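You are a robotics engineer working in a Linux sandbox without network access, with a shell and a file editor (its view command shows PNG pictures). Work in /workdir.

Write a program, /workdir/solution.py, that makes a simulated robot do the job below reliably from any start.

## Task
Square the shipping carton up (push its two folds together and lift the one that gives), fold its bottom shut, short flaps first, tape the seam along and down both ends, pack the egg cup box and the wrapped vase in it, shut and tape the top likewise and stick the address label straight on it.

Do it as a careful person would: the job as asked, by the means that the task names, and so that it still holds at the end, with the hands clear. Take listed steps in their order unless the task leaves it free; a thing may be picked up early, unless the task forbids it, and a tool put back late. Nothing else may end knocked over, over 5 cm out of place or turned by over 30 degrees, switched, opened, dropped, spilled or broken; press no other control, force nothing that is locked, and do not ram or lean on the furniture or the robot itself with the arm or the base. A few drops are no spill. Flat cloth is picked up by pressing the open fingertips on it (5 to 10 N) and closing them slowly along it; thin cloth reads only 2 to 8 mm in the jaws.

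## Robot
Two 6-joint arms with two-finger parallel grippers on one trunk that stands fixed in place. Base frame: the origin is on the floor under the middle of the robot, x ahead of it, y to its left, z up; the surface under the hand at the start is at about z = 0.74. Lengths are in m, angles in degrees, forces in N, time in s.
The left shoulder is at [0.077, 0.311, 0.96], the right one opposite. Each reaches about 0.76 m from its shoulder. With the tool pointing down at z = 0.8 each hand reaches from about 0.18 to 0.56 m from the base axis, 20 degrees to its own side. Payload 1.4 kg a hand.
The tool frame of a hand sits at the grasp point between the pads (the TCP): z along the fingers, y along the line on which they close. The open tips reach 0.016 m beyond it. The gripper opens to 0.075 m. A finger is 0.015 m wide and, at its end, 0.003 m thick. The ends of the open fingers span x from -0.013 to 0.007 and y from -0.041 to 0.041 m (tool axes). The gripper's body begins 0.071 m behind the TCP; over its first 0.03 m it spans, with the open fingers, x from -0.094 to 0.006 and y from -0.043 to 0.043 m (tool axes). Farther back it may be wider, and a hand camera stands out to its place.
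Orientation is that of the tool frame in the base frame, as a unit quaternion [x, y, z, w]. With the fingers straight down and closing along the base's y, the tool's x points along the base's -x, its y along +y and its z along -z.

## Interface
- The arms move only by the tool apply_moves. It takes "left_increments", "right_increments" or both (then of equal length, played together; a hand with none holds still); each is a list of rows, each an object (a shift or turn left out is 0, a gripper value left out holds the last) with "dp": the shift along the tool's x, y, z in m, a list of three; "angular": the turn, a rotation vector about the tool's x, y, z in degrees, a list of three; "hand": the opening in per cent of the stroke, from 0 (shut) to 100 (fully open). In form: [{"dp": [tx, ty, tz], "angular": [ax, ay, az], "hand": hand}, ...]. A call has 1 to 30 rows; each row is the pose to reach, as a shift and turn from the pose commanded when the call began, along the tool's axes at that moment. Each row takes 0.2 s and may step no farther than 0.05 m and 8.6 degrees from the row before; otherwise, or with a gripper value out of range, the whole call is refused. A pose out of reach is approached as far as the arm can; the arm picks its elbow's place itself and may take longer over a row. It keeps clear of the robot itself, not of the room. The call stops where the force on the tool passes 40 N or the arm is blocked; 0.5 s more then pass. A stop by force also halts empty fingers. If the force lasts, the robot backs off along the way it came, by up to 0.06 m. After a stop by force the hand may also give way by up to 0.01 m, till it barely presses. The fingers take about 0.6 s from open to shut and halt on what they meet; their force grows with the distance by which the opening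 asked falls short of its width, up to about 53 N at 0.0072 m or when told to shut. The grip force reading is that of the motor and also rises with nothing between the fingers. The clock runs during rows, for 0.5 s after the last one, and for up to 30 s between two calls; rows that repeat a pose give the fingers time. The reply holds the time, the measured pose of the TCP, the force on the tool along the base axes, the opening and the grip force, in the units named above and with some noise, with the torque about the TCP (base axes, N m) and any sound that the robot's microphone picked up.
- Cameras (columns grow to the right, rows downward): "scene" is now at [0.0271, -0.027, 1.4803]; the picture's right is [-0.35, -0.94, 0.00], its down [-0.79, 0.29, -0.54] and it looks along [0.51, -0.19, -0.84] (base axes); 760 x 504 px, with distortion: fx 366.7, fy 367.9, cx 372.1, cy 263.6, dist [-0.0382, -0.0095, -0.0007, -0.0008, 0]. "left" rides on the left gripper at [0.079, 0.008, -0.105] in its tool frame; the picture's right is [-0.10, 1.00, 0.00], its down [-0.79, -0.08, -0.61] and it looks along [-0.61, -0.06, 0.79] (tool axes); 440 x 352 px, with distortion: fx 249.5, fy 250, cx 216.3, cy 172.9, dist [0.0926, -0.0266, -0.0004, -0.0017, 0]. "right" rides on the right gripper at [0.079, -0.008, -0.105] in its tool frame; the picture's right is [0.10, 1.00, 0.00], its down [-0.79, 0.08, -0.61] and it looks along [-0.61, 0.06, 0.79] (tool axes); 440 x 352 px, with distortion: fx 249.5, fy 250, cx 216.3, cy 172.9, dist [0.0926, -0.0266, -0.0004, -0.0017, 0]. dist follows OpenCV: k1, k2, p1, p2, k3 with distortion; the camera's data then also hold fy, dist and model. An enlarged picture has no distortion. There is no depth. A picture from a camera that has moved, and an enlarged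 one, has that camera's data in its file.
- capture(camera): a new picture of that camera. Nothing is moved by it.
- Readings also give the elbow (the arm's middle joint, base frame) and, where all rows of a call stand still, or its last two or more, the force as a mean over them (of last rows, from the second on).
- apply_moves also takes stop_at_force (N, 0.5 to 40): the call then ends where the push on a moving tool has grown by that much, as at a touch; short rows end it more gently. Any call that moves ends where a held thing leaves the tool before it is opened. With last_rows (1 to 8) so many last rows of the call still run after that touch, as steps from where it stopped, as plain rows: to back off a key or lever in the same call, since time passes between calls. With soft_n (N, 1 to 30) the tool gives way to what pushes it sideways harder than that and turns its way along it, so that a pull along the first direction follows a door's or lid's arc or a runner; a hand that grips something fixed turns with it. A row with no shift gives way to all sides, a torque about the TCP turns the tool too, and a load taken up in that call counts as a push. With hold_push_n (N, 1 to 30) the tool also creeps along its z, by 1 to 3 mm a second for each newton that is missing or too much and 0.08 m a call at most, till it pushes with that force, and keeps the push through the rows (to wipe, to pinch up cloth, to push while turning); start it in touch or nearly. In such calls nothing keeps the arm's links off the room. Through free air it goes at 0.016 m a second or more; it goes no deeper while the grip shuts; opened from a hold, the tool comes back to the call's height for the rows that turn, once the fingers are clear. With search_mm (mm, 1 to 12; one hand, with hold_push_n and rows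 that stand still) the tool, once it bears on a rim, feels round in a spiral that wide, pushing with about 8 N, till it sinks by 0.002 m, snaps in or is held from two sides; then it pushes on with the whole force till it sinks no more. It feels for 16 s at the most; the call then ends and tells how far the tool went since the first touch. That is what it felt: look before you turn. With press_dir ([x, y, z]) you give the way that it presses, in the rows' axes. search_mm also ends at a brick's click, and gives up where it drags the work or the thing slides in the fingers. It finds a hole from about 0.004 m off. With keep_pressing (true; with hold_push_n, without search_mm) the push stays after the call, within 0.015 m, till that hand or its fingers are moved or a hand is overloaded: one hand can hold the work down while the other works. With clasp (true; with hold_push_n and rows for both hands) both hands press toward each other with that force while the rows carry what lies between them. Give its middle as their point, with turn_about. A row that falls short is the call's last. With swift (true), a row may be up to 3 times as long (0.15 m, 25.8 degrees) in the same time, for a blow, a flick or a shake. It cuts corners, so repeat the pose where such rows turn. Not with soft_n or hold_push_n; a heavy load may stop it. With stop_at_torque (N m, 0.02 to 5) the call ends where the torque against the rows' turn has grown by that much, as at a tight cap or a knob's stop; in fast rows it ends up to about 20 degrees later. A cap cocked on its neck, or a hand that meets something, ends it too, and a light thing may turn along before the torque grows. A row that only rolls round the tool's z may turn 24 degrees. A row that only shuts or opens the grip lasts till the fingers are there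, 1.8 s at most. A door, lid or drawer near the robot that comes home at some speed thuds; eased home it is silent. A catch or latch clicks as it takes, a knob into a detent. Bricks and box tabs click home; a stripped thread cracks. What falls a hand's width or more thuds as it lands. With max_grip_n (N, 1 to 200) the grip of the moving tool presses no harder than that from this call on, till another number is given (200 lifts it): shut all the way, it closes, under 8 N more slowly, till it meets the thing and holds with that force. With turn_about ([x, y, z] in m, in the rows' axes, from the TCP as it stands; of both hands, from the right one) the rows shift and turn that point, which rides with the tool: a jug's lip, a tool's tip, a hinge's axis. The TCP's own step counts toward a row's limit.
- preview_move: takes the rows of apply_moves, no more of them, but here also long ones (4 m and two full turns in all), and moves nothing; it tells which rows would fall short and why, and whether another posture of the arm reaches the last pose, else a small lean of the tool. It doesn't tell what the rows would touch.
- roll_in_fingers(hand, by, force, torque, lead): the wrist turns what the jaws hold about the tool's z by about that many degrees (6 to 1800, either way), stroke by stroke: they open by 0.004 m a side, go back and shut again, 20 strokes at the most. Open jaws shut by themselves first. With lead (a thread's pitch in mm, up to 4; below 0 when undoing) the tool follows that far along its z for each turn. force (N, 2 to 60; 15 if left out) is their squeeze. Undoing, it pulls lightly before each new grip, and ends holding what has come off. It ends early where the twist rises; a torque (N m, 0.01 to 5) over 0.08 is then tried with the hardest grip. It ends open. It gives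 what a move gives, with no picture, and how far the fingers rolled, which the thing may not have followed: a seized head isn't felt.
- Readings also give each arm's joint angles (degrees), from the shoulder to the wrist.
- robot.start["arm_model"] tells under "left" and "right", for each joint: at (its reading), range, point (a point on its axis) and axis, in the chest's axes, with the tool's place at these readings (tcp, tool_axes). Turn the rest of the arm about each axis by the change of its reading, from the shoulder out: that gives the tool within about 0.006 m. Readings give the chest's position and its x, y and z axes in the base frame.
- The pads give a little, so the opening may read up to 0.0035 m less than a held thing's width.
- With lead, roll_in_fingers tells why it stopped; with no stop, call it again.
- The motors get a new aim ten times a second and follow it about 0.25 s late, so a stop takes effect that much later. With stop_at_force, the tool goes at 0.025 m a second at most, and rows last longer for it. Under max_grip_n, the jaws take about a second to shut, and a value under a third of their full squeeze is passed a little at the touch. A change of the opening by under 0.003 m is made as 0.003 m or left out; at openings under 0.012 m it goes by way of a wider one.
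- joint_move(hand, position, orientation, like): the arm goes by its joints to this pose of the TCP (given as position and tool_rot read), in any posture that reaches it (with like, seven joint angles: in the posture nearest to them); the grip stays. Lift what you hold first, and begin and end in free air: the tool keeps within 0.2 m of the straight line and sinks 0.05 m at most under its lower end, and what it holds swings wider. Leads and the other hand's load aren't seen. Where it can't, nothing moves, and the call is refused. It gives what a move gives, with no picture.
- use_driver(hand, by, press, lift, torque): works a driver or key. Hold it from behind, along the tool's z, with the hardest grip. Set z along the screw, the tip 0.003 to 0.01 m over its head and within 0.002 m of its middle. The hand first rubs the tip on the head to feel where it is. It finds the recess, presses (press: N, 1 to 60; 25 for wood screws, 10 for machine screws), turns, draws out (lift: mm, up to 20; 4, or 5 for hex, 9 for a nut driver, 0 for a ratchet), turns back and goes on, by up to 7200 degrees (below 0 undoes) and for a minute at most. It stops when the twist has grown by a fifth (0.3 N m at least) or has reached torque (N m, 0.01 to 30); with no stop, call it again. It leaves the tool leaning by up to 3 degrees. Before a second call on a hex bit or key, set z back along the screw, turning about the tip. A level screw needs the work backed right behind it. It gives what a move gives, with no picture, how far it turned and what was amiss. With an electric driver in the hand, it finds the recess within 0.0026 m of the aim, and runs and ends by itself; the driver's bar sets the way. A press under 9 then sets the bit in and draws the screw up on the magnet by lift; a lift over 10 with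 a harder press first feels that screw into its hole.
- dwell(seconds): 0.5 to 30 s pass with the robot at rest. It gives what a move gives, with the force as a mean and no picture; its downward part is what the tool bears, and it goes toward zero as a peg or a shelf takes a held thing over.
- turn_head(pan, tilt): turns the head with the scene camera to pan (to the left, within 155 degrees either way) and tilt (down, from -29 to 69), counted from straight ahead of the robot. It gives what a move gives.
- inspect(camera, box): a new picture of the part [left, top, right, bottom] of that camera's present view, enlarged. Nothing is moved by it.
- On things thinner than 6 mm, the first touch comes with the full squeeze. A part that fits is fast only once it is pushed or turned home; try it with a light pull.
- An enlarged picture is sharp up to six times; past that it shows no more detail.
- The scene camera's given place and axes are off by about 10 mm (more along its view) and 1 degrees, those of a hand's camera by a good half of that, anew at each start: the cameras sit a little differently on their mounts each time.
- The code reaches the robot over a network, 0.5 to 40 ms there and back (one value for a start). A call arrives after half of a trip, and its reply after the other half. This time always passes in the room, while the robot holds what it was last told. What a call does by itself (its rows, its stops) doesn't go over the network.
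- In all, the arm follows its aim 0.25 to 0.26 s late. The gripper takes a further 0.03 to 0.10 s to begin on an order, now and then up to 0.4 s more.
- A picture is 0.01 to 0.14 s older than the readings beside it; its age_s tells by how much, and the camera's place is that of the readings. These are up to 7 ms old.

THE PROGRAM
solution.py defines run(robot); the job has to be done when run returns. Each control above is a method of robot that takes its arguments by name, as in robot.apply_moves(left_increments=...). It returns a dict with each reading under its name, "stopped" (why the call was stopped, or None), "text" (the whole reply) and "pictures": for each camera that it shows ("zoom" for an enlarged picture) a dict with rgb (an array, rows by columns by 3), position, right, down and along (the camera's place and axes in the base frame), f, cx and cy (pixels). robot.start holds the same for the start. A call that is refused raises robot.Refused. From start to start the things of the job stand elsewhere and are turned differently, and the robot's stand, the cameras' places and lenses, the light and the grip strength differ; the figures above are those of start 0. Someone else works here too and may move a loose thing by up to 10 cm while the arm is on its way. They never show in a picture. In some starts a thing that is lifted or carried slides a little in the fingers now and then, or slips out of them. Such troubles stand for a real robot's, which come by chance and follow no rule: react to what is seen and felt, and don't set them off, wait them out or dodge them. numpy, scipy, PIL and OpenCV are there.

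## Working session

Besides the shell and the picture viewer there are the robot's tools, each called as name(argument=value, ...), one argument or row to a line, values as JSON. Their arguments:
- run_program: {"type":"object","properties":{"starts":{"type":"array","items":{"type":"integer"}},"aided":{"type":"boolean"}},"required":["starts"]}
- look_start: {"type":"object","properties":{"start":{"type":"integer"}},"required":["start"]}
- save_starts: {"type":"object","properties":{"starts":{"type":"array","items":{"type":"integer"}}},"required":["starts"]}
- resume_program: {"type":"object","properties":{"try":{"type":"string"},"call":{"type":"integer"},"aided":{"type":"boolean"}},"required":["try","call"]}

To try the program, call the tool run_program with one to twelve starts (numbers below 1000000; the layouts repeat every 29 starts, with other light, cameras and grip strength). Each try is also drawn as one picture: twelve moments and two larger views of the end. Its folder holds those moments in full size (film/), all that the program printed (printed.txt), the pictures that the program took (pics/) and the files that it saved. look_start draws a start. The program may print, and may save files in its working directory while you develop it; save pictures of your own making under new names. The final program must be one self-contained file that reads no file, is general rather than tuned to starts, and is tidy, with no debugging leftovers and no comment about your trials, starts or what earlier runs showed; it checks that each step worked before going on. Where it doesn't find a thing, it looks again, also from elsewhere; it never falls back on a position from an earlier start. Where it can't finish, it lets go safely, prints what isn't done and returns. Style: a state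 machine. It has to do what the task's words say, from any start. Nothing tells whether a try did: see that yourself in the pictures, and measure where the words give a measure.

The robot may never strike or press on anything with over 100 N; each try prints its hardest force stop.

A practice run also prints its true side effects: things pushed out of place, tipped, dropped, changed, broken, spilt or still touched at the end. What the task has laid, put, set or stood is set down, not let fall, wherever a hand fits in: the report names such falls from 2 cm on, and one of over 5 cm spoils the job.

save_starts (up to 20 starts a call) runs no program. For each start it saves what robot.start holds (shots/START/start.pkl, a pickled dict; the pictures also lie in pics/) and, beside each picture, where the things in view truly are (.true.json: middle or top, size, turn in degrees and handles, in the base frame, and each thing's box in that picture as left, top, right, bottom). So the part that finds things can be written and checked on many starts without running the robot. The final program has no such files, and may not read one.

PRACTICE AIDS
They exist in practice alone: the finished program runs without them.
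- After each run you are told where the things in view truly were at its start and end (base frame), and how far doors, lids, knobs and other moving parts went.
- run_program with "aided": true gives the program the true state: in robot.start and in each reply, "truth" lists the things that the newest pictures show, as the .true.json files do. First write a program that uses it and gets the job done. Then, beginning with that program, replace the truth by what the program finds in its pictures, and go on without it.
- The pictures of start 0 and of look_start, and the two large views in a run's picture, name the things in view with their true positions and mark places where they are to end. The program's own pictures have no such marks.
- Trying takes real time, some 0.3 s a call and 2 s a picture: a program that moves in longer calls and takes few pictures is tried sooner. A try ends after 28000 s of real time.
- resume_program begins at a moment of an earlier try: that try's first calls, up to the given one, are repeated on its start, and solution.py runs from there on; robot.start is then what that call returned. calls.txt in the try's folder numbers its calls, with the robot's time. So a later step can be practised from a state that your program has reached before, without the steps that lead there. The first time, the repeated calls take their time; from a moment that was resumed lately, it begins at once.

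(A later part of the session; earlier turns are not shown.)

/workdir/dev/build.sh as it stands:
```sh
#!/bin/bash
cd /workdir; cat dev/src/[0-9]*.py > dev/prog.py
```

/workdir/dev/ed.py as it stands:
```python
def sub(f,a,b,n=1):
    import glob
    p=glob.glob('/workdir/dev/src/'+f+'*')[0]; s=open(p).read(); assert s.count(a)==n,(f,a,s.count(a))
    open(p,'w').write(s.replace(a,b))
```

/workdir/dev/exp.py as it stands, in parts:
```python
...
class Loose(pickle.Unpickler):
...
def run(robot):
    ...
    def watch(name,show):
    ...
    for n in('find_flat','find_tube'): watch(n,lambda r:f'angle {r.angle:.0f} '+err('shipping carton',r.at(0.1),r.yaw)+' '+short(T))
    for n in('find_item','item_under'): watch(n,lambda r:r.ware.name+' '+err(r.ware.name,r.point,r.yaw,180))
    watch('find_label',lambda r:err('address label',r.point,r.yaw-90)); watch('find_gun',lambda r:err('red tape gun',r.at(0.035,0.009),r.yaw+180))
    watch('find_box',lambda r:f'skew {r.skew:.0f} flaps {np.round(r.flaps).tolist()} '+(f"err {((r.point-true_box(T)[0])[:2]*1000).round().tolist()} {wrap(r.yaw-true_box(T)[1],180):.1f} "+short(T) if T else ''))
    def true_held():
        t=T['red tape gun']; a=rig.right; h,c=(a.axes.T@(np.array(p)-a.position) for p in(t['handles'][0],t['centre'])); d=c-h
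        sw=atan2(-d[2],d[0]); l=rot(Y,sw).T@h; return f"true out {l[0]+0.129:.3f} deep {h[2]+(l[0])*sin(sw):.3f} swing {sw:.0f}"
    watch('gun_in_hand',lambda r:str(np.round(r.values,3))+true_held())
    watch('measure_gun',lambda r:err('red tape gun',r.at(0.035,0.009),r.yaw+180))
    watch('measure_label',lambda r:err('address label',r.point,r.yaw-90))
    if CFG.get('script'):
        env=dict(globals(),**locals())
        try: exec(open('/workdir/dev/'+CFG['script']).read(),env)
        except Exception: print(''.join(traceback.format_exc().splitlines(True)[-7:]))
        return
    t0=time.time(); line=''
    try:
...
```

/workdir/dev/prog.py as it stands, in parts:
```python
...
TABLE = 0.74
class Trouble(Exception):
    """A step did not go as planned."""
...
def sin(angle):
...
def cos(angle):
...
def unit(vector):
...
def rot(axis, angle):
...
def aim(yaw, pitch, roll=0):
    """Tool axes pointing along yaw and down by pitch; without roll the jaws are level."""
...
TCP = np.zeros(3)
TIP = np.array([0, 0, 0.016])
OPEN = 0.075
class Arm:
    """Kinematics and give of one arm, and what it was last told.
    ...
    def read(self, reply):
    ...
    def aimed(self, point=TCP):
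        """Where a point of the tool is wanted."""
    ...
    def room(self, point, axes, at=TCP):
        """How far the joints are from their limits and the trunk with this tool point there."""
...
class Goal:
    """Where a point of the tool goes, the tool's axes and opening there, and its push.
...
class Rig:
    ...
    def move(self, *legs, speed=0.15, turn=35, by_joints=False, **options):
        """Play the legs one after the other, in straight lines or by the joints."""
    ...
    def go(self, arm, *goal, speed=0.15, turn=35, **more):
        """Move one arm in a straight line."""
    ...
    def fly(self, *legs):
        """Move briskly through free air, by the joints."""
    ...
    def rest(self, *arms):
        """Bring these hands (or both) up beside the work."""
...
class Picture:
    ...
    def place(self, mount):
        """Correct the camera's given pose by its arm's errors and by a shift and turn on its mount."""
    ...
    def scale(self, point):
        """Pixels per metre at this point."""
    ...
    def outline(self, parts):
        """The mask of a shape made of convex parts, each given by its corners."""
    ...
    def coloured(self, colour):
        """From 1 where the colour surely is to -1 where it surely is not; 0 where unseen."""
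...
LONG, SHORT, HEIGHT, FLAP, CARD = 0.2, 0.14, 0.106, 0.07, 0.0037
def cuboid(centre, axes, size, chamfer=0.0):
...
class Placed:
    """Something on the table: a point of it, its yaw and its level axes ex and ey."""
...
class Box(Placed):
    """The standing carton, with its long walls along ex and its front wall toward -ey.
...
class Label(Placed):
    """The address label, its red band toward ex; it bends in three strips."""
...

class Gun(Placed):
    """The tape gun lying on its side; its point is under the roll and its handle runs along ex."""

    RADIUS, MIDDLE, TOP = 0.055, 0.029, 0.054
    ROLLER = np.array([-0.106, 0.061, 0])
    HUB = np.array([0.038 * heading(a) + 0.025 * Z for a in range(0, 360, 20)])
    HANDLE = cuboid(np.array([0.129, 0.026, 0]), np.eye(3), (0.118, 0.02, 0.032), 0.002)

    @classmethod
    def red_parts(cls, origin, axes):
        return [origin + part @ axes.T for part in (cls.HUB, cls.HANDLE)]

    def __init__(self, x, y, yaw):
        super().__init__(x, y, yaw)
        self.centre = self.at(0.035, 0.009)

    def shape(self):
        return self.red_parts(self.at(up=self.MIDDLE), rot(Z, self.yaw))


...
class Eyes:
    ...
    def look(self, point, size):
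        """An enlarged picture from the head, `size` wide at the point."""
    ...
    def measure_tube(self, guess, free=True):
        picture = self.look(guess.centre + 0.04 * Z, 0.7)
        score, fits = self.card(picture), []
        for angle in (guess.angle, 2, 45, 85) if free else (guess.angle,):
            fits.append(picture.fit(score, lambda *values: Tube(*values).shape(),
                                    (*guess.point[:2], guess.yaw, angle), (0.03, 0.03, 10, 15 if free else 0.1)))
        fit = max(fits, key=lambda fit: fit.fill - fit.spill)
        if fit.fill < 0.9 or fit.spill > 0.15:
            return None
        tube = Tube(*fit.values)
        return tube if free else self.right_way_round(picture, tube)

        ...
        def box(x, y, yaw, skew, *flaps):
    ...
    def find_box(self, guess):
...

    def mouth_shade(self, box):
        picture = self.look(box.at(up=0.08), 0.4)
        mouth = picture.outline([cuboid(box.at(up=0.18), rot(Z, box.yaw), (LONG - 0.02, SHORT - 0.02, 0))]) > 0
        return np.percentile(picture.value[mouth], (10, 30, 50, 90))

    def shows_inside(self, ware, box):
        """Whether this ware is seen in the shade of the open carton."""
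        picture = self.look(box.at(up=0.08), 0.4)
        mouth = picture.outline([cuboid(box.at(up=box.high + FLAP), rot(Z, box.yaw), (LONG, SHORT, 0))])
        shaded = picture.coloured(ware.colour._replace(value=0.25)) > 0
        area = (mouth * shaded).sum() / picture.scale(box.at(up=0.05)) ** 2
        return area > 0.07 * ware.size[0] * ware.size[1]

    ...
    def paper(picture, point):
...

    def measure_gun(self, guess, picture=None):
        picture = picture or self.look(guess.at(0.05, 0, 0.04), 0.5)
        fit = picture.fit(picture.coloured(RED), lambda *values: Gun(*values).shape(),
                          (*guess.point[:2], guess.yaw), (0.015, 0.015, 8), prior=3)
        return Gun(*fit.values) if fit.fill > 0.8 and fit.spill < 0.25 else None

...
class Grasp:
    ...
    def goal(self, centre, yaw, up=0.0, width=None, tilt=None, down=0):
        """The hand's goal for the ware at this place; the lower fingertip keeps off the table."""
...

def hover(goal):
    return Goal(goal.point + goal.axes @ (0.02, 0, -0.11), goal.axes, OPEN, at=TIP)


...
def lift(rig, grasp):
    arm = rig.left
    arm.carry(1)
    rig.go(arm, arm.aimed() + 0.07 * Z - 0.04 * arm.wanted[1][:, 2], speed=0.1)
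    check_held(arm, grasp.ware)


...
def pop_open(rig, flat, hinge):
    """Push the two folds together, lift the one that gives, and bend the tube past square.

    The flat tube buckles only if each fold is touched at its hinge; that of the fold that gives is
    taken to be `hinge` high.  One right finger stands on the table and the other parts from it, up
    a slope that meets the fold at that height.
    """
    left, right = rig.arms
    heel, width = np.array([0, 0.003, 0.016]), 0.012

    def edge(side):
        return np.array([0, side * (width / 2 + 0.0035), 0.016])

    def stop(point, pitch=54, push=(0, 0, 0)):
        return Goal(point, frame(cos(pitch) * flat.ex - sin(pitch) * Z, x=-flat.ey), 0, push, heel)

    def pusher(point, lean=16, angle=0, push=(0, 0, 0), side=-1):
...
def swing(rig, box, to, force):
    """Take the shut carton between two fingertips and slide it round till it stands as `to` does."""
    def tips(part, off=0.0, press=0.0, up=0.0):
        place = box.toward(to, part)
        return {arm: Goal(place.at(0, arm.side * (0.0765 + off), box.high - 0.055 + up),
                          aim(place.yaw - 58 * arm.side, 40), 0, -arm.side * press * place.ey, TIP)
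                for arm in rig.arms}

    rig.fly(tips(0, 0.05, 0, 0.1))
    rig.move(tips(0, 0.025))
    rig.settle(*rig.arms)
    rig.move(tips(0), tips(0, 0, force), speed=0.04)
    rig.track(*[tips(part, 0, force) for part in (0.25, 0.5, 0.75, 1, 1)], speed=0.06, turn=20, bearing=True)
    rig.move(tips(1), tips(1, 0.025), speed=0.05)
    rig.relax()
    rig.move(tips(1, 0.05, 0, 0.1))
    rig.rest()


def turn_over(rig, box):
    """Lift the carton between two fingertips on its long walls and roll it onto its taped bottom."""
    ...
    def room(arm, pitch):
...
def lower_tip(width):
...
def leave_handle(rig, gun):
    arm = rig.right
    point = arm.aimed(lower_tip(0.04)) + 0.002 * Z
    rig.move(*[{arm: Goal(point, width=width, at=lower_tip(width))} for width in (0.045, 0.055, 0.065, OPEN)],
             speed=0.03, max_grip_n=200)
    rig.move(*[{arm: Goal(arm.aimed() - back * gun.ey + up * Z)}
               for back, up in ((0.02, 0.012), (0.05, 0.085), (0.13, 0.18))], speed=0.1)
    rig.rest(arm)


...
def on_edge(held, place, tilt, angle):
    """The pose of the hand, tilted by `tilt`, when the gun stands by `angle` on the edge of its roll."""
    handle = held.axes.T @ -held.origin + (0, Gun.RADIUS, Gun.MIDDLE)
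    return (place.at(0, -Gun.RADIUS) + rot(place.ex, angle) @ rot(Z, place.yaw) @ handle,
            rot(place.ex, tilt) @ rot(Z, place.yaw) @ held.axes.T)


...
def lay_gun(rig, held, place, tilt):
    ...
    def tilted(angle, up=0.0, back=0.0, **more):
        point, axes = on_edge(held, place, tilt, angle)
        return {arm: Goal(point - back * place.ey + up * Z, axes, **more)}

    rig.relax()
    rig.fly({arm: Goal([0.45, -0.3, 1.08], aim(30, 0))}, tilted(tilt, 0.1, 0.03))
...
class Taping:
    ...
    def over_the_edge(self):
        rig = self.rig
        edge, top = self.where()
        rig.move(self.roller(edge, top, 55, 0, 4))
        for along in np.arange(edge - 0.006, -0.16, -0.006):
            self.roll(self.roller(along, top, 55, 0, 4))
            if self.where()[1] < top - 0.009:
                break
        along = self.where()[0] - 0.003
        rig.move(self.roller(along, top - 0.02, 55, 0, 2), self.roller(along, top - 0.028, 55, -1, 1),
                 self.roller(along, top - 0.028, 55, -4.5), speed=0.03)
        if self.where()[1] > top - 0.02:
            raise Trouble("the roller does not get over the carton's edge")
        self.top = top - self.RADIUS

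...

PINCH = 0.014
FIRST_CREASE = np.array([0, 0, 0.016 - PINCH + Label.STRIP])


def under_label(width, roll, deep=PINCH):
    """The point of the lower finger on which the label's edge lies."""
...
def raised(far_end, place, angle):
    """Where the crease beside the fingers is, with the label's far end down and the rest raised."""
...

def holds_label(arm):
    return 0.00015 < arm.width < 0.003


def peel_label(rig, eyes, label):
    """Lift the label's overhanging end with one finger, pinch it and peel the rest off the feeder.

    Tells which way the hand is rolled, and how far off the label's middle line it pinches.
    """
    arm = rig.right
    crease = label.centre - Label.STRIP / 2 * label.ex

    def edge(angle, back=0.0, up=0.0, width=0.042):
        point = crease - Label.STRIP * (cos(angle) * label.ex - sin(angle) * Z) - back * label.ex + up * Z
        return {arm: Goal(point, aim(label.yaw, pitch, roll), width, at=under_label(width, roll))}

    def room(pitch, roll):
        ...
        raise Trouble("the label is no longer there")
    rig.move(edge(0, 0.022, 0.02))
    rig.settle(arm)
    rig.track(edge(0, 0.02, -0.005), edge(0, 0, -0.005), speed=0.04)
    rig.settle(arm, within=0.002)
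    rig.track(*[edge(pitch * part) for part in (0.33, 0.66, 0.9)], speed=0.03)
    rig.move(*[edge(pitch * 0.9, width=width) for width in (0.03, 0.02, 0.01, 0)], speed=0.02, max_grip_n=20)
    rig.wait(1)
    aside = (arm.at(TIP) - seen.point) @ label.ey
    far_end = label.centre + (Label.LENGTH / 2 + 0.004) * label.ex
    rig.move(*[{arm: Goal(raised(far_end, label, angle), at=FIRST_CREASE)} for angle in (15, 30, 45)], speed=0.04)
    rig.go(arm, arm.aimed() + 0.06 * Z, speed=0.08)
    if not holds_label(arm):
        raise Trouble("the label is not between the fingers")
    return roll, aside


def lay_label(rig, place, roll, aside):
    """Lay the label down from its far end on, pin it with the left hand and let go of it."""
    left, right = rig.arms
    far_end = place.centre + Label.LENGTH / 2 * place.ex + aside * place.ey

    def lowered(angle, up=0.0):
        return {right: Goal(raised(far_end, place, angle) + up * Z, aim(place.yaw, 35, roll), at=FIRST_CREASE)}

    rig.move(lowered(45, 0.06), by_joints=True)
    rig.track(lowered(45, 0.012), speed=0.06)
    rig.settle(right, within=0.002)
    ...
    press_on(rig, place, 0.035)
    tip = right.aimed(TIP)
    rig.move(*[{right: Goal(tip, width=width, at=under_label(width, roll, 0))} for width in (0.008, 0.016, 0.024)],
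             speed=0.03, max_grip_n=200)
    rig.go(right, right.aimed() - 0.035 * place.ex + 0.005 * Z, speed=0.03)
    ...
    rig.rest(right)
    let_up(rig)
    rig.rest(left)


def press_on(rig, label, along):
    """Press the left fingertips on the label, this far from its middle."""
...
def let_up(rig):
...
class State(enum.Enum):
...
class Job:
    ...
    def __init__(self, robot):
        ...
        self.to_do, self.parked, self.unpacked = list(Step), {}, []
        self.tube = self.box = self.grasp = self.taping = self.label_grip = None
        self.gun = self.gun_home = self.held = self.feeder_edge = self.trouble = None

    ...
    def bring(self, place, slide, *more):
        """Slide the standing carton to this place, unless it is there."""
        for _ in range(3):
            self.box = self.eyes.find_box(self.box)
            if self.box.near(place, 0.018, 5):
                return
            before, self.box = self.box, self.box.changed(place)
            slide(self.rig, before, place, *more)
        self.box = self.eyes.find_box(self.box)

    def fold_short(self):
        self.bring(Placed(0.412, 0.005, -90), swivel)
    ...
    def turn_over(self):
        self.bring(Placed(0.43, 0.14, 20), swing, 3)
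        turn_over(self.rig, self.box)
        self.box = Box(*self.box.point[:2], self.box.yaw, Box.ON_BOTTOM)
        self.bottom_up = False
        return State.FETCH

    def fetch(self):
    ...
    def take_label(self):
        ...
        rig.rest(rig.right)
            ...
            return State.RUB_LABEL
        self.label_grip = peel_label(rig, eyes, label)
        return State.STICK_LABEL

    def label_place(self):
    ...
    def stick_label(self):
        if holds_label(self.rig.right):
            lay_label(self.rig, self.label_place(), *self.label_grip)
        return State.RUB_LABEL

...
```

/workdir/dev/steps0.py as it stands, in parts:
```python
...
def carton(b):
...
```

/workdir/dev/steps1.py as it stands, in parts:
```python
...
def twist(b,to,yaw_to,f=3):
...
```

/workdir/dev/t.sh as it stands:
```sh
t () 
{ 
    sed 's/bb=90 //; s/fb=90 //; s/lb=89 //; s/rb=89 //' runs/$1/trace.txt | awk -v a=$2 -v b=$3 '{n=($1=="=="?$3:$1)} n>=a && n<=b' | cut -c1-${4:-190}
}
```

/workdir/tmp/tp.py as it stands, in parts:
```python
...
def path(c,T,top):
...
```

View /workdir/tmp/c.png

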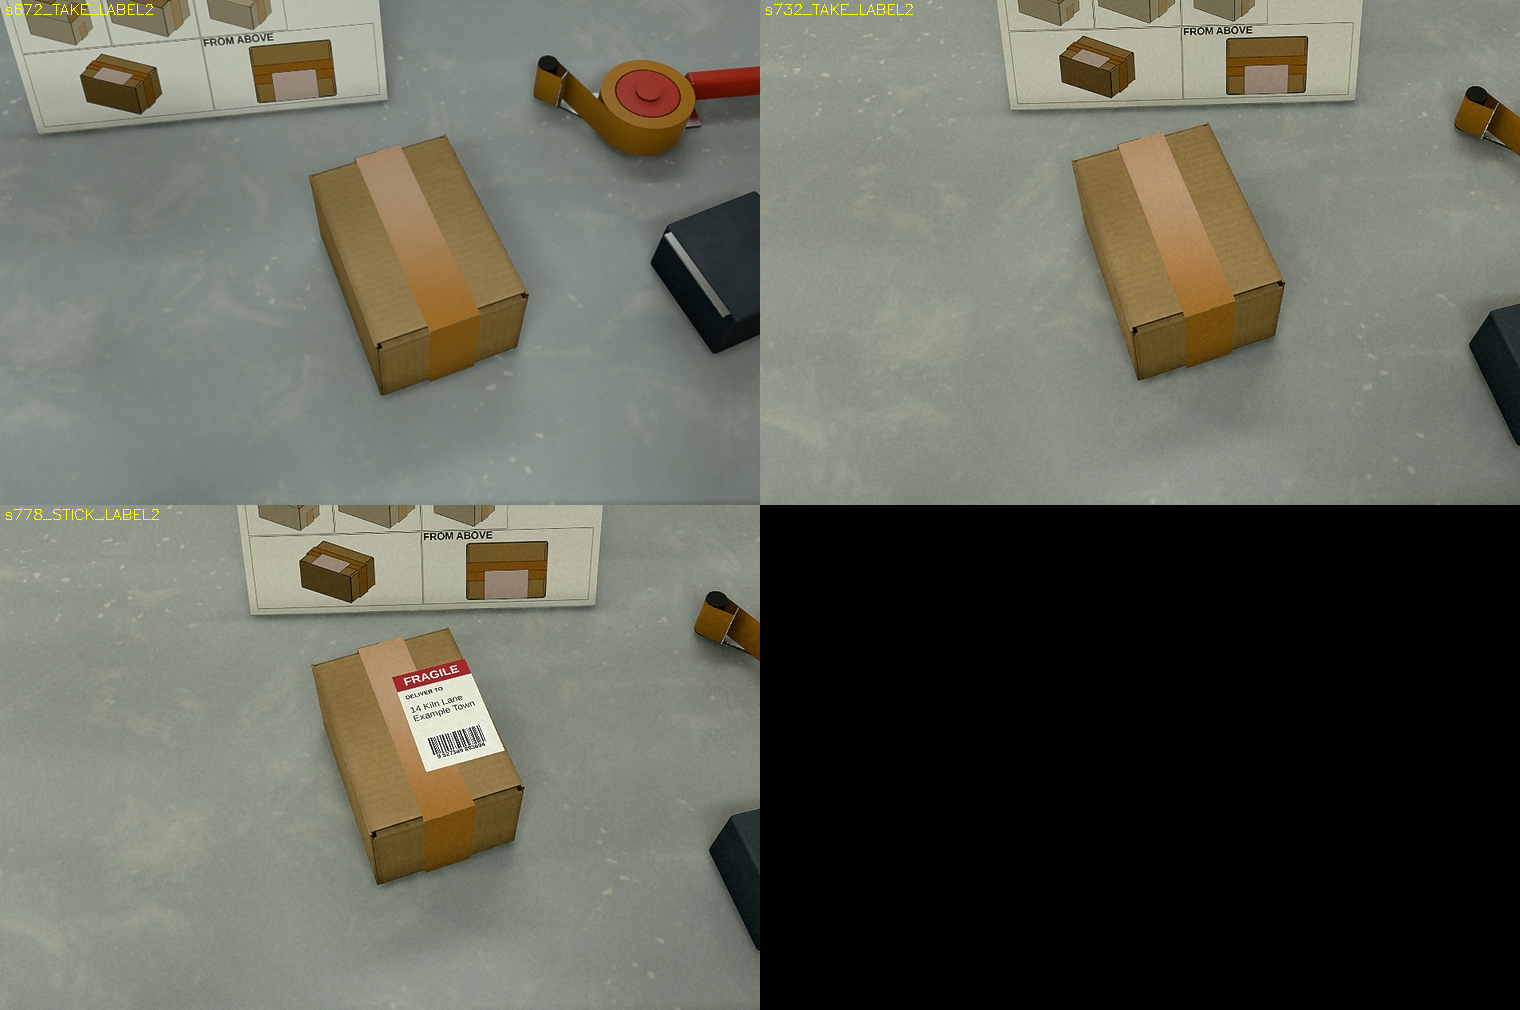

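```bash
cd /workdir; ls runs/116_start0 | grep -E "peel|lay_labe" | tr '\n' ' '; python3 dev/mont.py tmp/c.png 3 500 $(ls runs/116_start0/s*peel* | tail -3) $(ls runs/116_start0/s*lay_labe* | head -3)
```

```text
s704_peel_lab1955.png s706_peel_lab1956.png s708_peel_lab1957.png s710_peel_lab1957.png s712_peel_lab1958.png s714_peel_lab1958.png s716_peel_lab1959.png s718_peel_lab1959.png s720_peel_lab1960.png s722_peel_lab1960.png s724_peel_lab1960.png s726_peel_lab1961.png s729_peel_lab1964.png s731_peel_lab1965.png s735_lay_labe1977.png s737_lay_labe1978.png s739_lay_labe1979.png s741_lay_labe1979.png s743_lay_labe1980.png s745_lay_labe1980.png s747_lay_labe1980.png s749_lay_labe1980.png s755_lay_labe1983.png s757_lay_labe1985.png s759_lay_labe1986.png s761_lay_labe1988.png s774_lay_labe1991.png s776_lay_labe1992.png 
```

View /workdir/tmp/c.png

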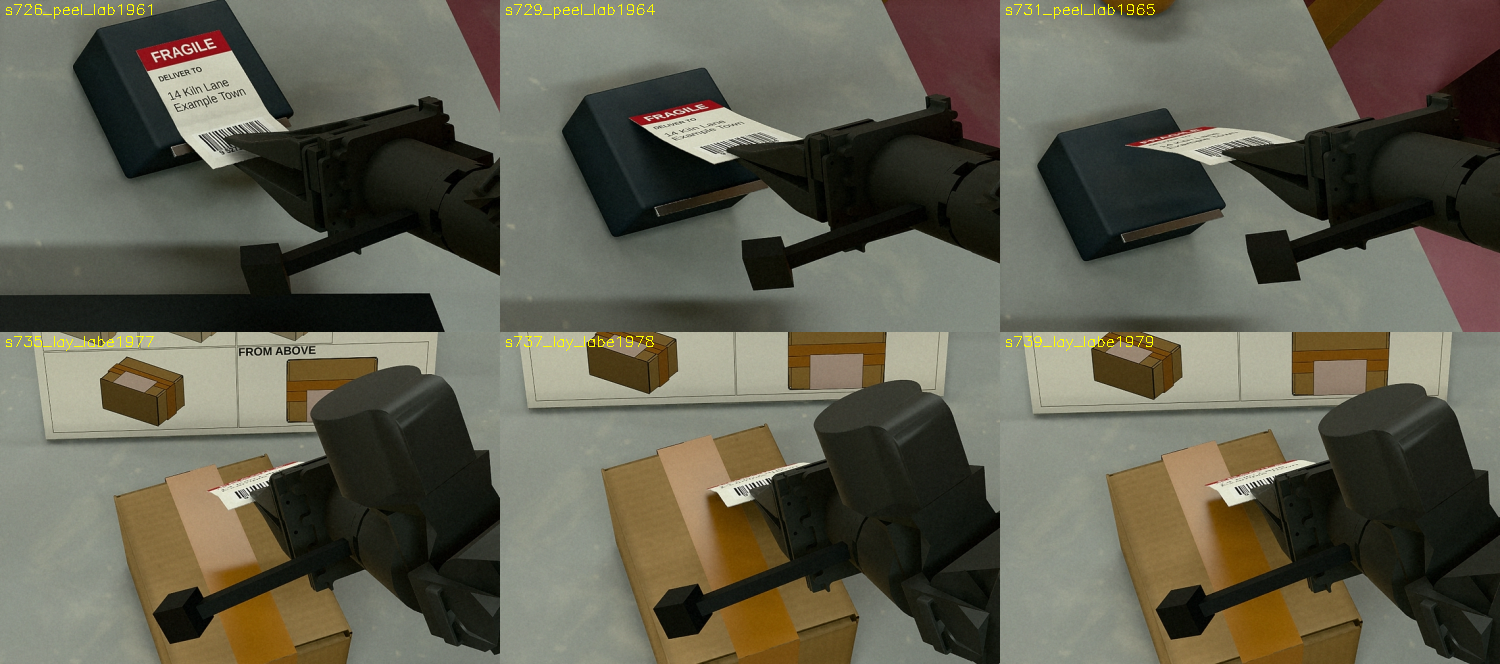

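```bash
cd /workdir; . dev/t.sh; t 117_start4 343 358 200; t 117_start4 620 631; t 117_start4 444 454; t 117_start19 165 182 230
```

```text
== LAY_GUN 343
344 gun_in_hand False [ 0.091 -0.015  4.274]true out 0.091 deep -0.005 swing 6
345 lay_gun:1788 | r [0.621,-0.351,0.891] d[-1,1,-1] r1 F[-4,1,-5] w21.8
346 lay_gun:1790 | r [0.648,-0.352,0.825] d[-4,0,-2] r1 F[-4,1,-4] w21.8
347 lay_gun:1791 | r [0.654,-0.352,0.831] d[2,-1,3] r1 F[-4,1,-4] w21.8
348 lay_gun:1791 | r [0.655,-0.352,0.831] d[2,-1,4] r1 F[-1,0,-3] w21.8
349 lay_gun:1791 | r [0.654,-0.351,0.828] d[1,0,1] r0 F[-1,0,-3] w21.8
350 lay_gun:1792 | r [0.653,-0.352,0.805] d[1,-1,1] r0 F[0,0,-3] w21.8
351 lay_gun:1795 | r [0.645,-0.352,0.791] d[-7,-1,-6] r2 F[0,0,0] w21.8
352 lay_gun:1796 | r [0.646,-0.352,0.791] d[-7,-1,-6] r1 F[0,0,0] w22.2
353 lay_gun:1797 | r [0.671,-0.352,0.77] d[0,-1,16] r1 F[-6,0,6] w22.2
354 leave_handle:1727 | r [0.657,-0.354,0.739] d[0,0,0] r0 F[3,-2,2] w55.0
355 recover:2109 | l [0.328,0.361,1.001] d[0,0,0] r0 F[0,1,0] w0.0 | r [0.677,-0.353,0.771] d[-2,0,-3] r0 F[2,-1,0] w42.9
356 recover:2114 | r [0.681,-0.353,0.775] d[2,0,1] r1 F[0,-1,1] w57.7
357 recover:2114 | l [0.315,0.363,1.038] d[-1,0,1] r0 F[0,-2,-1] w0.0
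358 recover:2114 | r [0.663,-0.35,0.801] d[-5,2,-9] r1 F[3,-1,-1] w57.7
== LAY_GUN2 620
621 gun_in_hand False [ 0.092 -0.015  2.787]true out 0.093 deep -0.005 swing 4
622 lay_gun:1788 | r [0.648,-0.36,0.897] d[-1,1,-2] r1 F[-4,1,-4] w21.8
623 lay_gun:1790 | r [0.674,-0.357,0.831] d[-5,0,-3] r1 F[-3,1,-4] w21.8
624 lay_gun:1791 | r [0.681,-0.358,0.839] d[2,-1,5] r1 F[-5,1,-4] w21.8
625 lay_gun:1791 | r [0.68,-0.358,0.834] d[1,0,0] r0 F[-5,0,-4] w21.8
626 lay_gun:1792 | r [0.68,-0.358,0.813] d[2,0,2] r0 F[0,0,-3] w21.8
627 lay_gun:1795 | r [0.675,-0.358,0.799] d[-3,-1,-5] r1 F[0,-1,-1] w21.8
628 lay_gun:1796 | r [0.676,-0.358,0.799] d[-3,-1,-5] r1 F[1,0,0] w21.8
629 lay_gun:1797 | r [0.707,-0.356,0.774] d[4,-1,20] r2 F[-6,0,6] w22.2
630 leave_handle:1727 | r [0.704,-0.358,0.744] d[7,-1,13] r2 F[-3,0,3] w74.5
631 leave_handle:1729 | r [0.589,-0.365,0.946] d[2,1,-1] r0 F[2,-1,0] w74.5
444 find_box ([0.443, 0.135], 13) skew 2 flaps [2.0, 2.0, -4.0, 2.0] err [4.0, 1.0] -1.0 lw=87 front [0.459, 0.065, 0.795] -166/90
445 lay_in:1332 | l [0.44,0.134,0.996] d[-2,-1,-1] r1 F[-2,1,-3] w53.4
446 lay_in:1336 | l [0.442,0.142,0.922] d[1,-1,0] r1 F[0,-1,0] w53.4
447 lay_in:1336 | l [0.437,0.16,0.862] d[0,0,0] r0 F[-3,0,-2] w53.4
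448 lay_in:1336 | l [0.437,0.163,0.834] d[1,-1,2] r0 F[-1,-1,0] w53.4
449 lay_in:1336 | l [0.436,0.166,0.808] d[1,-2,1] r1 F[-1,-1,0] w53.4
450 lay_in:1336 | l [0.437,0.167,0.79] d[2,0,8] r0 F[-1,1,3] w53.4
451 lay_in:1342 | l [0.438,0.165,0.79] d[2,1,8] r1 F[-3,0,2] w64.4
452 lay_in:1344 | l [0.435,0.165,0.825] d[-1,2,-7] r1 F[1,0,-1] w64.4
453 lay_in:1348 | l [0.444,0.14,0.969] d[2,4,-3] r1 F[2,-1,2] w64.4
== OPEN_UP 165
166 pop_open:1417 | l [0.417,0.262,0.796] d[-6,1,-4] r1 F[-2,-1,-1] w0.0 | r [0.414,-0.115,0.816] d[-3,0,-4] r1 F[-4,-1,0] w11.9
167 pop_open:1418 | l [0.419,0.261,0.759] d[-4,-1,-1] r1 F[0,0,1] w0.0 | r [0.409,-0.116,0.756] d[-9,-1,-4] r2 F[0,-1,1] w11.9
168 pop_open:1419 | l [0.423,0.269,0.772] d[0,0,-3] r0 F[2,0,-1] w0.0 | r [0.418,-0.109,0.774] d[1,2,-4] r1 F[1,0,0] w11.9
169 pop_open:1419 | r [0.416,-0.112,0.777] d[-1,-1,-1] r0 F[2,0,-2] w11.9
170 pop_open:1419 | l [0.419,0.268,0.774] d[-4,-1,-1] r1 F[0,0,-1] w0.0
171 pop_open:1420 | l [0.427,0.264,0.738] d[4,2,-2] r1 F[0,0,8] w0.0 | r [0.417,-0.117,0.74] d[-1,-2,0] r1 F[0,0,4] w11.9
172 pop_open:1425 | r [0.416,-0.117,0.74] d[0,0,0] r1 F[-1,0,2] w33.8
173 pop_open:1426 | l [0.426,0.262,0.739] d[3,-4,-1] r1 F[0,3,7] w0.0 | r [0.421,-0.051,0.783] d[3,26,12] r5 F[3,1,-1] w33.8
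174 pop_open:1437 | l [0.427,0.266,0.738] d[3,0,-2] r1 F[-1,0,6] w0.0 | r [0.421,-0.074,0.767] d[3,5,8] r2 F[-2,0,0] w33.8
175 pop_open:1438 | l [0.422,0.315,0.784] d[-2,2,-1] r1 F[0,0,-1] w0.0 | r [0.416,-0.122,0.801] d[0,1,2] r1 F[2,1,-1] w33.8
176 pop_open:1440 | l [0.425,0.312,0.867] d[1,-1,3] r1 F[0,1,-1] w0.0 | r [0.417,-0.138,0.84] d[1,0,1] r1 F[0,1,-1] w33.8
177 pop_open:1442 | l [0.328,0.359,1.003] d[-2,-1,3] r0 F[1,0,0] w0.0 | r [0.33,-0.36,1.005] d[0,0,5] r1 F[1,0,1] w33.8
== SQUARE 179
180 find_tube ([0.423, 0.123], -91) angle 181 err [3.0, -138.0] 0.8 lw=2 front [0.418, 0.161, 0.742] -92/0
== STAND_UP 182
```

```bash
cd /workdir; grep -r -h -o -E ".{0,120}leant.{0,200}" runs/11[5-7]*/*.txt | head; ls runs/117_start4 | grep -v -E "^(s[0-9]|ck)"; cat runs/117_start4/calls.txt | sed -n '449,453p;730,740p' | cut -c1-200; cat dev/harness.py
```

```text
  ! 451 the left forearm leant on something, up to 5 N
451 the left forearm leant on something, up to 5 N
calls.txt
film
film.png
log.state
pics
printed.txt
solution.py
texts.txt
trace.txt
449 633.5 s apply_moves
450 634.8 s apply_moves
451 635.6 s apply_moves
452 637.3 s apply_moves
453 639.7 s apply_moves
730 984.2 s inspect
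731 985.0 s apply_moves
732 986.1 s apply_moves
733 987.3 s apply_moves
734 989.8 s apply_moves
735 989.9 s inspect
736 992.7 s turn_head
737 992.7 s capture
import re, pickle, json, numpy as np, cv2, os, glob
np.set_printoptions(precision=3,suppress=True,linewidth=170)
class Proxy:
    "counts calls, keeps the newest truth, records replies"
    def __init__(s,robot,n=0):
        s.r=robot; s.n=n; s.truth={}; s.start=robot.start; s.Refused=robot.Refused; s.replay=getattr(robot,'replay',0) is True
        s.log=open('log.state','wb') if not s.replay else None; s.seen=set(); s.texts=open('texts.txt','w',buffering=1) if not s.replay else None; s.take('start',robot.start)
    def take(s,name,r):
        for t in r.get('truth') or []: s.truth[t['name']]=t
        for line in r.get('text','').splitlines():
            if 'leant' in line or 'out of reach' in line: print('  !',s.n,line[:200])
            if 'heard' in line and line.replace('rip','').strip(' ,')[-1]!=':': print('  ~',s.n,line[:120])
        if name in('apply_moves','joint_move') and not s.replay:
            for line in r.get('text','').splitlines():
                key=re.sub(r'[-0-9.,\[\] ]+','#',line)
                if key not in s.seen: s.seen.add(key); print(s.n,line[:300],file=s.texts)
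        if s.log:
            k={a:b for a,b in r.items() if a not in('text','arm_model')}
            k['pictures']={c:dict(p,rgb=p['rgb'][::40,::40].copy(),shape=p['rgb'].shape) for c,p in (r.get('pictures') or {}).items()}
            pickle.dump((name,s.n,k),s.log); s.log.flush()
        s.last=r; return r
    def __getattr__(s,name):
        def f(**k):
            s.n+=1
            return s.take(name,getattr(s.r,name)(**k))
        return f
def replies(folder):
    f=open(folder+'/log.state','rb'); out=[]; files=sorted(glob.glob(folder+'/pics/*_zoom.png'),key=lambda n:int(os.path.basename(n).split('_')[0]))
    while True:
        try: name,n,r=pickle.load(f)
        except EOFError: return out
        for c,p in r['pictures'].items():
            if c=='zoom' and name!='start':
                while files:
                    fn=files.pop(0); im=cv2.imread(fn)[:,:,::-1]
                    if im.shape==p['shape'] and np.abs(im[::40,::40].astype(int)-p['rgb']).mean()<1: p['rgb']=np.ascontiguousarray(im); p['file']=fn; break
                else: return out
            else: p['rgb']=np.zeros(p['shape'],np.uint8)
        out.append((name,n,r))
class Replay:
    replay=True; Refused=KeyError
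    def __init__(s,folder): s.all=replies(folder); s.start=s.last=s.all.pop(0)[2]
    def __getattr__(s,name):
        def f(**k):
            if name!='inspect' and s.all[0][0]=='inspect': return dict(s.last,stopped=None)
            while s.all[0][0]!=name: s.last=s.all.pop(0)[2]
            r=s.all.pop(0)[2]
            if name!='inspect': s.last=r
            return r
        return f
```

```bash
cd /workdir; cat > tmp/e.py <<'E'
import sys; sys.path.insert(0,'dev')
from ed import sub
# mirrored tube fit
sub('48','''        fit = max(fits, key=lambda fit: fit.fill - fit.spill)
        if fit.fill < 0.9 or fit.spill > 0.15:
            return None
''','''        fit = max(fits, key=lambda fit: fit.fill - fit.spill - (not -10 < fit.values[3] < 130))
        if fit.fill < 0.9 or fit.spill > 0.15 or not -10 < fit.values[3] < 130:
            return None
''')
# open mouth
sub('48','''    def mouth_shade(self, box):
        picture = self.look(box.at(up=0.08), 0.4)
        mouth = picture.outline([cuboid(box.at(up=0.18), rot(Z, box.yaw), (LONG - 0.02, SHORT - 0.02, 0))]) > 0
        return np.percentile(picture.value[mouth], (10, 30, 50, 90))

    def shows_inside(self, ware, box):
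        """Whether this ware is seen in the shade of the open carton."""
        picture = self.look(box.at(up=0.08), 0.4)
        mouth = picture.outline([cuboid(box.at(up=box.high + FLAP), rot(Z, box.yaw), (LONG, SHORT, 0))])
        shaded = picture.coloured(ware.colour._replace(value=0.25)) > 0
        area = (mouth * shaded).sum() / picture.scale(box.at(up=0.05)) ** 2
''','''    def look_in(self, box):
        """A picture of the carton, and the mask of its mouth when it is open."""
        picture = self.look(box.at(up=0.08), 0.4)
        mouth = cuboid(box.at(up=Box.ON_BOTTOM + FLAP), rot(Z, box.yaw), (LONG, SHORT, 0))
        return picture, picture.outline([mouth]) > 0

    def stands_open(self, box):
        """Whether the head looks into the carton's shade, not onto a shut end."""
        picture, mouth = self.look_in(box)
        return np.median(picture.value[mouth]) < 0.78

    def shows_inside(self, ware, box):
        """Whether this ware is seen in the shade of the open carton."""
        picture, mouth = self.look_in(box)
        shaded = picture.coloured(ware.colour._replace(value=0.25)) > 0
        area = (mouth & shaded).sum() / picture.scale(box.at(up=0.05)) ** 2
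''')
sub('48','''    def measure_gun(self, guess, picture=None):''','''    def label_in_hand(self, arm, roll):
        """How the hand, rolled by `roll`, holds the label, or None if it is not seen there."""
        middle = arm.at(TIP + 0.04 * Z)
        picture = self.look(middle, 0.28)
        fit = picture.fit(self.paper(picture, middle), lambda *values: HeldLabel(roll, *values).shape(arm),
                          (0, HeldLabel.DEEP, 0, 10), (0.008, 0.005, 5, 10), prior=3)
        return HeldLabel(roll, *fit.values) if fit.fill > 0.6 and fit.spill < 0.4 else None

    def measure_gun(self, guess, picture=None):''')
sub('45','''class Gun(Placed):''','''class HeldLabel:
    """The label between the fingers of a hand that is rolled by `roll`.

    It lies `aside` of them, reaches `deep` into them, is turned by `twist` and droops at each crease.
    """

    DEEP = 0.014

    def __init__(self, roll, aside=0.0, deep=DEEP, twist=0.0, droop=0.0):
        self.roll, self.values, self.face = roll, (aside, deep, twist, droop), np.sign(roll) * Y
        self.twist = rot(self.face, twist)
        self.edge = TIP + self.twist @ (aside * X - deep * Z)
        self.crease = self.edge + Label.STRIP * self.twist[:, 2]

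    def shape(self, arm):
        angles = self.values[3] * np.arange(3)[:, None]
        strips = Label.STRIP * (cos(angles) * self.twist[:, 2] - sin(angles) * self.face)
        ends, half = self.edge + np.cumsum([TCP, *strips], axis=0), Label.WIDTH / 2 * self.twist[:, 0]
        return [[arm.at(end + side * half) for end in ends[first:first + 2] for side in (-1, 1)]
                for first in range(3)]


class Gun(Placed):''')
# lift within reach
sub('50','''def hover(goal):
    return Goal(goal.point + goal.axes @ (0.02, 0, -0.11), goal.axes, OPEN, at=TIP)
''','''def hover(goal, width=OPEN):
    return Goal(goal.point + goal.axes @ (0.02, 0, -0.11), goal.axes, width, at=TIP)
''')
sub('50','''    rig.go(arm, arm.aimed() + 0.07 * Z - 0.04 * arm.wanted[1][:, 2], speed=0.1)
    check_held''','''    rig.move({arm: hover(Goal(arm.aimed(TIP), arm.wanted[1]), None)}, speed=0.1)
    check_held''')
# swing
sub('60','''    """Take the shut carton between two fingertips and slide it round till it stands as `to` does."""''',
'''    """Take the shut carton between two fingertips and slide it round till it stands as `to` does.

    The hands are rolled, so that their cameras pass over the label feeder.
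    """''')
sub('60','''box.high - 0.055 + up),
                          aim(place.yaw - 58 * arm.side, 40), 0,''','''box.high - 0.05 + up),
                          aim(place.yaw - 58 * arm.side, 45, -70 * arm.side), 0,''')
# laying the gun
sub('70','''    point = arm.aimed(lower_tip(0.04)) + 0.002 * Z
''','''    point = np.maximum(arm.at(lower_tip(0.04)), (-1, -1, TABLE + 0.004))
''')
sub('70','''        point, axes = on_edge(held, place, tilt, angle)
        return {arm: Goal(point - back * place.ey + up * Z, axes, **more)}
''','''        point, axes = on_edge(held, place, tilt, angle)
        point[2] = max(point[2], TABLE + Gun.MIDDLE - 0.004)
        return {arm: Goal(point - back * place.ey + up * Z, axes, **more)}
''')
sub('90','''        self.bring(Placed(0.43, 0.14, 20), swing, 3)
        turn_over(self.rig, self.box)
        self.box = Box(*self.box.point[:2], self.box.yaw, Box.ON_BOTTOM)
        self.bottom_up = False
        return State.FETCH
''','''        self.box = self.eyes.find_box(self.box)
        if self.eyes.stands_open(self.box):
            self.box, self.bottom_up = Box(*self.box.point[:2], self.box.yaw, Box.ON_BOTTOM), False
            return State.FETCH
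        self.bring(Placed(0.43, 0.14, 20), swing, 3)
        turn_over(self.rig, self.box)
        return State.TURN_OVER
''')
sub('90','''        self.label_grip = peel_label(rig, eyes, label)
''','''        self.label_roll = peel_label(rig, eyes, label)
''')
sub('90','self.taping = self.label_grip = None','self.taping = self.label_roll = None')
sub('90','''        if holds_label(self.rig.right):
            lay_label(self.rig, self.label_place(), *self.label_grip)
''','''        rig = self.rig
        rig.fly({rig.right: Goal([0.36, -0.1, 0.98], aim(25, -5, self.label_roll), at=TIP)})
        held = self.eyes.label_in_hand(rig.right, self.label_roll)
        if held:
            lay_label(rig, self.label_place(), held)
        rig.rest()
''')
sub('80','''PINCH = 0.014
FIRST_CREASE = np.array([0, 0, 0.016 - PINCH + Label.STRIP])


def under_label(width, roll, deep=PINCH):''','''def under_label(width, roll, deep=HeldLabel.DEEP):''')
sub('80','''def holds_label(arm):
    return 0.00015 < arm.width < 0.003


''','')
sub('80','''    Tells which way the hand is rolled, and how far off the label's middle line it pinches.
''','''    Tells which way the hand is rolled.
''')
sub('80','''    aside = (arm.at(TIP) - seen.point) @ label.ey
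''','')
sub('80','''    rig.move(*[{arm: Goal(raised(far_end, label, angle), at=FIRST_CREASE)} for angle in (15, 30, 45)], speed=0.04)
    rig.go(arm, arm.aimed() + 0.06 * Z, speed=0.08)
    if not holds_label(arm):
        raise Trouble("the label is not between the fingers")
    return roll, aside
''','''    rig.move(*[{arm: Goal(raised(far_end, label, angle), at=HeldLabel(roll).crease)} for angle in (15, 30, 45)],
             speed=0.04)
    rig.go(arm, arm.aimed() + 0.06 * Z, speed=0.08)
    return roll
''')
sub('80','def lay_label(rig, place, roll, aside):','def lay_label(rig, place, held):')
sub('80','''place.ex + aside * place.ey
''','''place.ex
''')
sub('80','''        return {right: Goal(raised(far_end, place, angle) + up * Z, aim(place.yaw, 35, roll), at=FIRST_CREASE)}
''','''        return {right: Goal(raised(far_end, place, angle) + up * Z, aim(place.yaw, 35, held.roll) @ held.twist.T,
                            at=held.crease)}
''')
sub('80','''    rig.move(*[{right: Goal(tip, width=width, at=under_label(width, roll, 0))} for width in (0.008, 0.016, 0.024)],
             speed=0.03, max_grip_n=200)''','''    rig.move(*[{right: Goal(tip, width=width, at=under_label(width, held.roll, 0))}
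               for width in (0.008, 0.016, 0.024)], speed=0.03, max_grip_n=200)''')
sub('80','''    let_up(rig)
    rig.rest(left)


def press_on''','''    let_up(rig)


def press_on''')
sub('80','''    left, right = rig.arms
    far_end = place''','''    right = rig.right
    far_end = place''')
E
python3 tmp/e.py && sh dev/build.sh
python3 - <<'E'
import sys; sys.path.insert(0,'/workdir/dev')
from prog import *
R=Arm('right')
for roll in (90,-90):
    print(roll, aim(0,0,roll)@(np.sign(roll)*Y), aim(0,0,roll)@np.array([0,-np.sign(roll),0]))
    for p in ([0.36,-0.1,0.98],[0.40,-0.1,0.98],[0.42,-0.12,0.96]):
        print(p,[(y,round(R.room(np.array(p),aim(y,-5,roll),TIP))) for y in (10,25,40,55)])
E
sed -i "/mouth_shade/d" dev/exp.py
python3 - <<'E'
s=open('/workdir/dev/exp.py').read()
s=s.replace("    watch('measure_gun'","    watch('label_in_hand',lambda r:str(np.round(r.values,4)))\n    watch('stands_open',lambda r:str(r))\n    watch('measure_gun'")
open('/workdir/dev/exp.py','w').write(s)
E
```

```text
90 [0.00000000e+00 1.11022302e-16 1.00000000e+00] [ 0.00000000e+00 -1.11022302e-16 -1.00000000e+00]
[0.36, -0.1, 0.98] [(10, -23), (25, -22), (40, -18), (55, -15)]
[0.4, -0.1, 0.98] [(10, -16), (25, -14), (40, -12), (55, -8)]
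[0.42, -0.12, 0.96] [(10, -23), (25, -21), (40, -16), (55, -12)]
-90 [ 0.00000000e+00 -1.11022302e-16  1.00000000e+00] [ 0.00000000e+00  1.11022302e-16 -1.00000000e+00]
[0.36, -0.1, 0.98] [(10, -14), (25, -18), (40, -21), (55, -23)]
[0.4, -0.1, 0.98] [(10, -9), (25, -12), (40, -15), (55, -16)]
[0.42, -0.12, 0.96] [(10, -15), (25, -20), (40, -23), (55, -22)]
```

```bash
cd /workdir; python3 - <<'E'
import sys; sys.path.insert(0,'/workdir/dev')
from prog import *
R=Arm('right'); H=np.array([0.03,-0.03,1.48]); out=[]
for x in np.arange(0.3,0.5,0.03):
 for y in np.arange(-0.12,0.13,0.04):
  for z in (0.95,0.99,1.03,1.07):
   for yaw in range(30,111,10):
    for pitch in range(-10,31,10):
        p=np.array([x,y,z]); room=min(R.room(p,aim(yaw,pitch,r),TIP) for r in (90,-90))
        if room<10: continue
        ax=aim(yaw,pitch+15,90); end=p+0.1*ax[:,2]; t=H+(end-H)*(0.74-1.48)/(end[2]-1.48)
        if t[0]>0.6: continue
        out.append((round(ax[:,1]@unit(H-p),2),p.round(2).tolist(),yaw,pitch,round(room),t[:2].round(2).tolist()))
out.sort(reverse=True)
for o in out[:15]: print(o)
print([o for o in out if o[2]<=60][:8])
E
```

```text
(np.float64(0.84), [0.3, 0.0, 1.03], 100, 0, 10, [0.42, 0.16])
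(np.float64(0.83), [0.3, 0.08, 0.99], 110, 0, 11, [0.37, 0.26])
(np.float64(0.83), [0.3, 0.04, 0.99], 100, 0, 11, [0.39, 0.21])
(np.float64(0.83), [0.3, -0.04, 1.03], 90, 0, 12, [0.45, 0.1])
(np.float64(0.81), [0.36, -0.04, 0.99], 90, 0, 10, [0.5, 0.09])
(np.float64(0.81), [0.33, 0.04, 0.99], 100, 0, 13, [0.44, 0.21])
(np.float64(0.81), [0.33, -0.04, 1.03], 90, 0, 12, [0.5, 0.1])
(np.float64(0.81), [0.3, 0.08, 1.03], 110, 0, 11, [0.4, 0.28])
(np.float64(0.81), [0.3, 0.04, 1.03], 100, 0, 16, [0.42, 0.23])
(np.float64(0.81), [0.3, 0.0, 1.07], 100, 0, 10, [0.46, 0.18])
(np.float64(0.81), [0.3, 0.0, 1.03], 90, 0, 15, [0.45, 0.17])
(np.float64(0.81), [0.3, -0.04, 1.07], 90, 0, 13, [0.49, 0.12])
(np.float64(0.8), [0.33, 0.12, 0.95], 110, 0, 13, [0.39, 0.29])
(np.float64(0.8), [0.3, 0.12, 0.99], 110, 0, 15, [0.37, 0.32])
(np.float64(0.8), [0.3, 0.08, 0.99], 100, 0, 13, [0.39, 0.26])
[(np.float64(0.79), [0.3, 0.04, 1.07], 60, -10, 11, [0.6, 0.25]), (np.float64(0.77), [0.3, 0.08, 1.07], 60, -10, 12, [0.6, 0.32]), (np.float64(0.75), [0.3, 0.12, 1.07], 60, -10, 14, [0.6, 0.39]), (np.float64(0.74), [0.3, -0.04, 1.07], 60, 0, 11, [0.57, 0.1]), (np.float64(0.73), [0.3, 0.08, 0.99], 60, 0, 10, [0.49, 0.25]), (np.float64(0.73), [0.3, 0.04, 1.03], 60, 0, 16, [0.52, 0.21]), (np.float64(0.73), [0.3, 0.0, 1.03], 50, 0, 11, [0.55, 0.13]), (np.float64(0.72), [0.33, 0.0, 1.03], 60, 0, 13, [0.57, 0.15])]
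```

```bash
cd /workdir; python3 - <<'E'
import sys; sys.path.insert(0,'dev')
from ed import sub
sub('90','Goal([0.36, -0.1, 0.98], aim(25, -5, self.label_roll), at=TIP)','Goal([0.3, 0.02, 1.04], aim(70, 0, self.label_roll), at=TIP)')
E
sh dev/build.sh; echo '{"snap":{"swing":["hand",0.5],"lay_label":["hand",0.4],"stick_label":["hand",0.3]},"visits":4,"film":1,"away":1}' > dev/cfg.json
```

```text
(no output)
```

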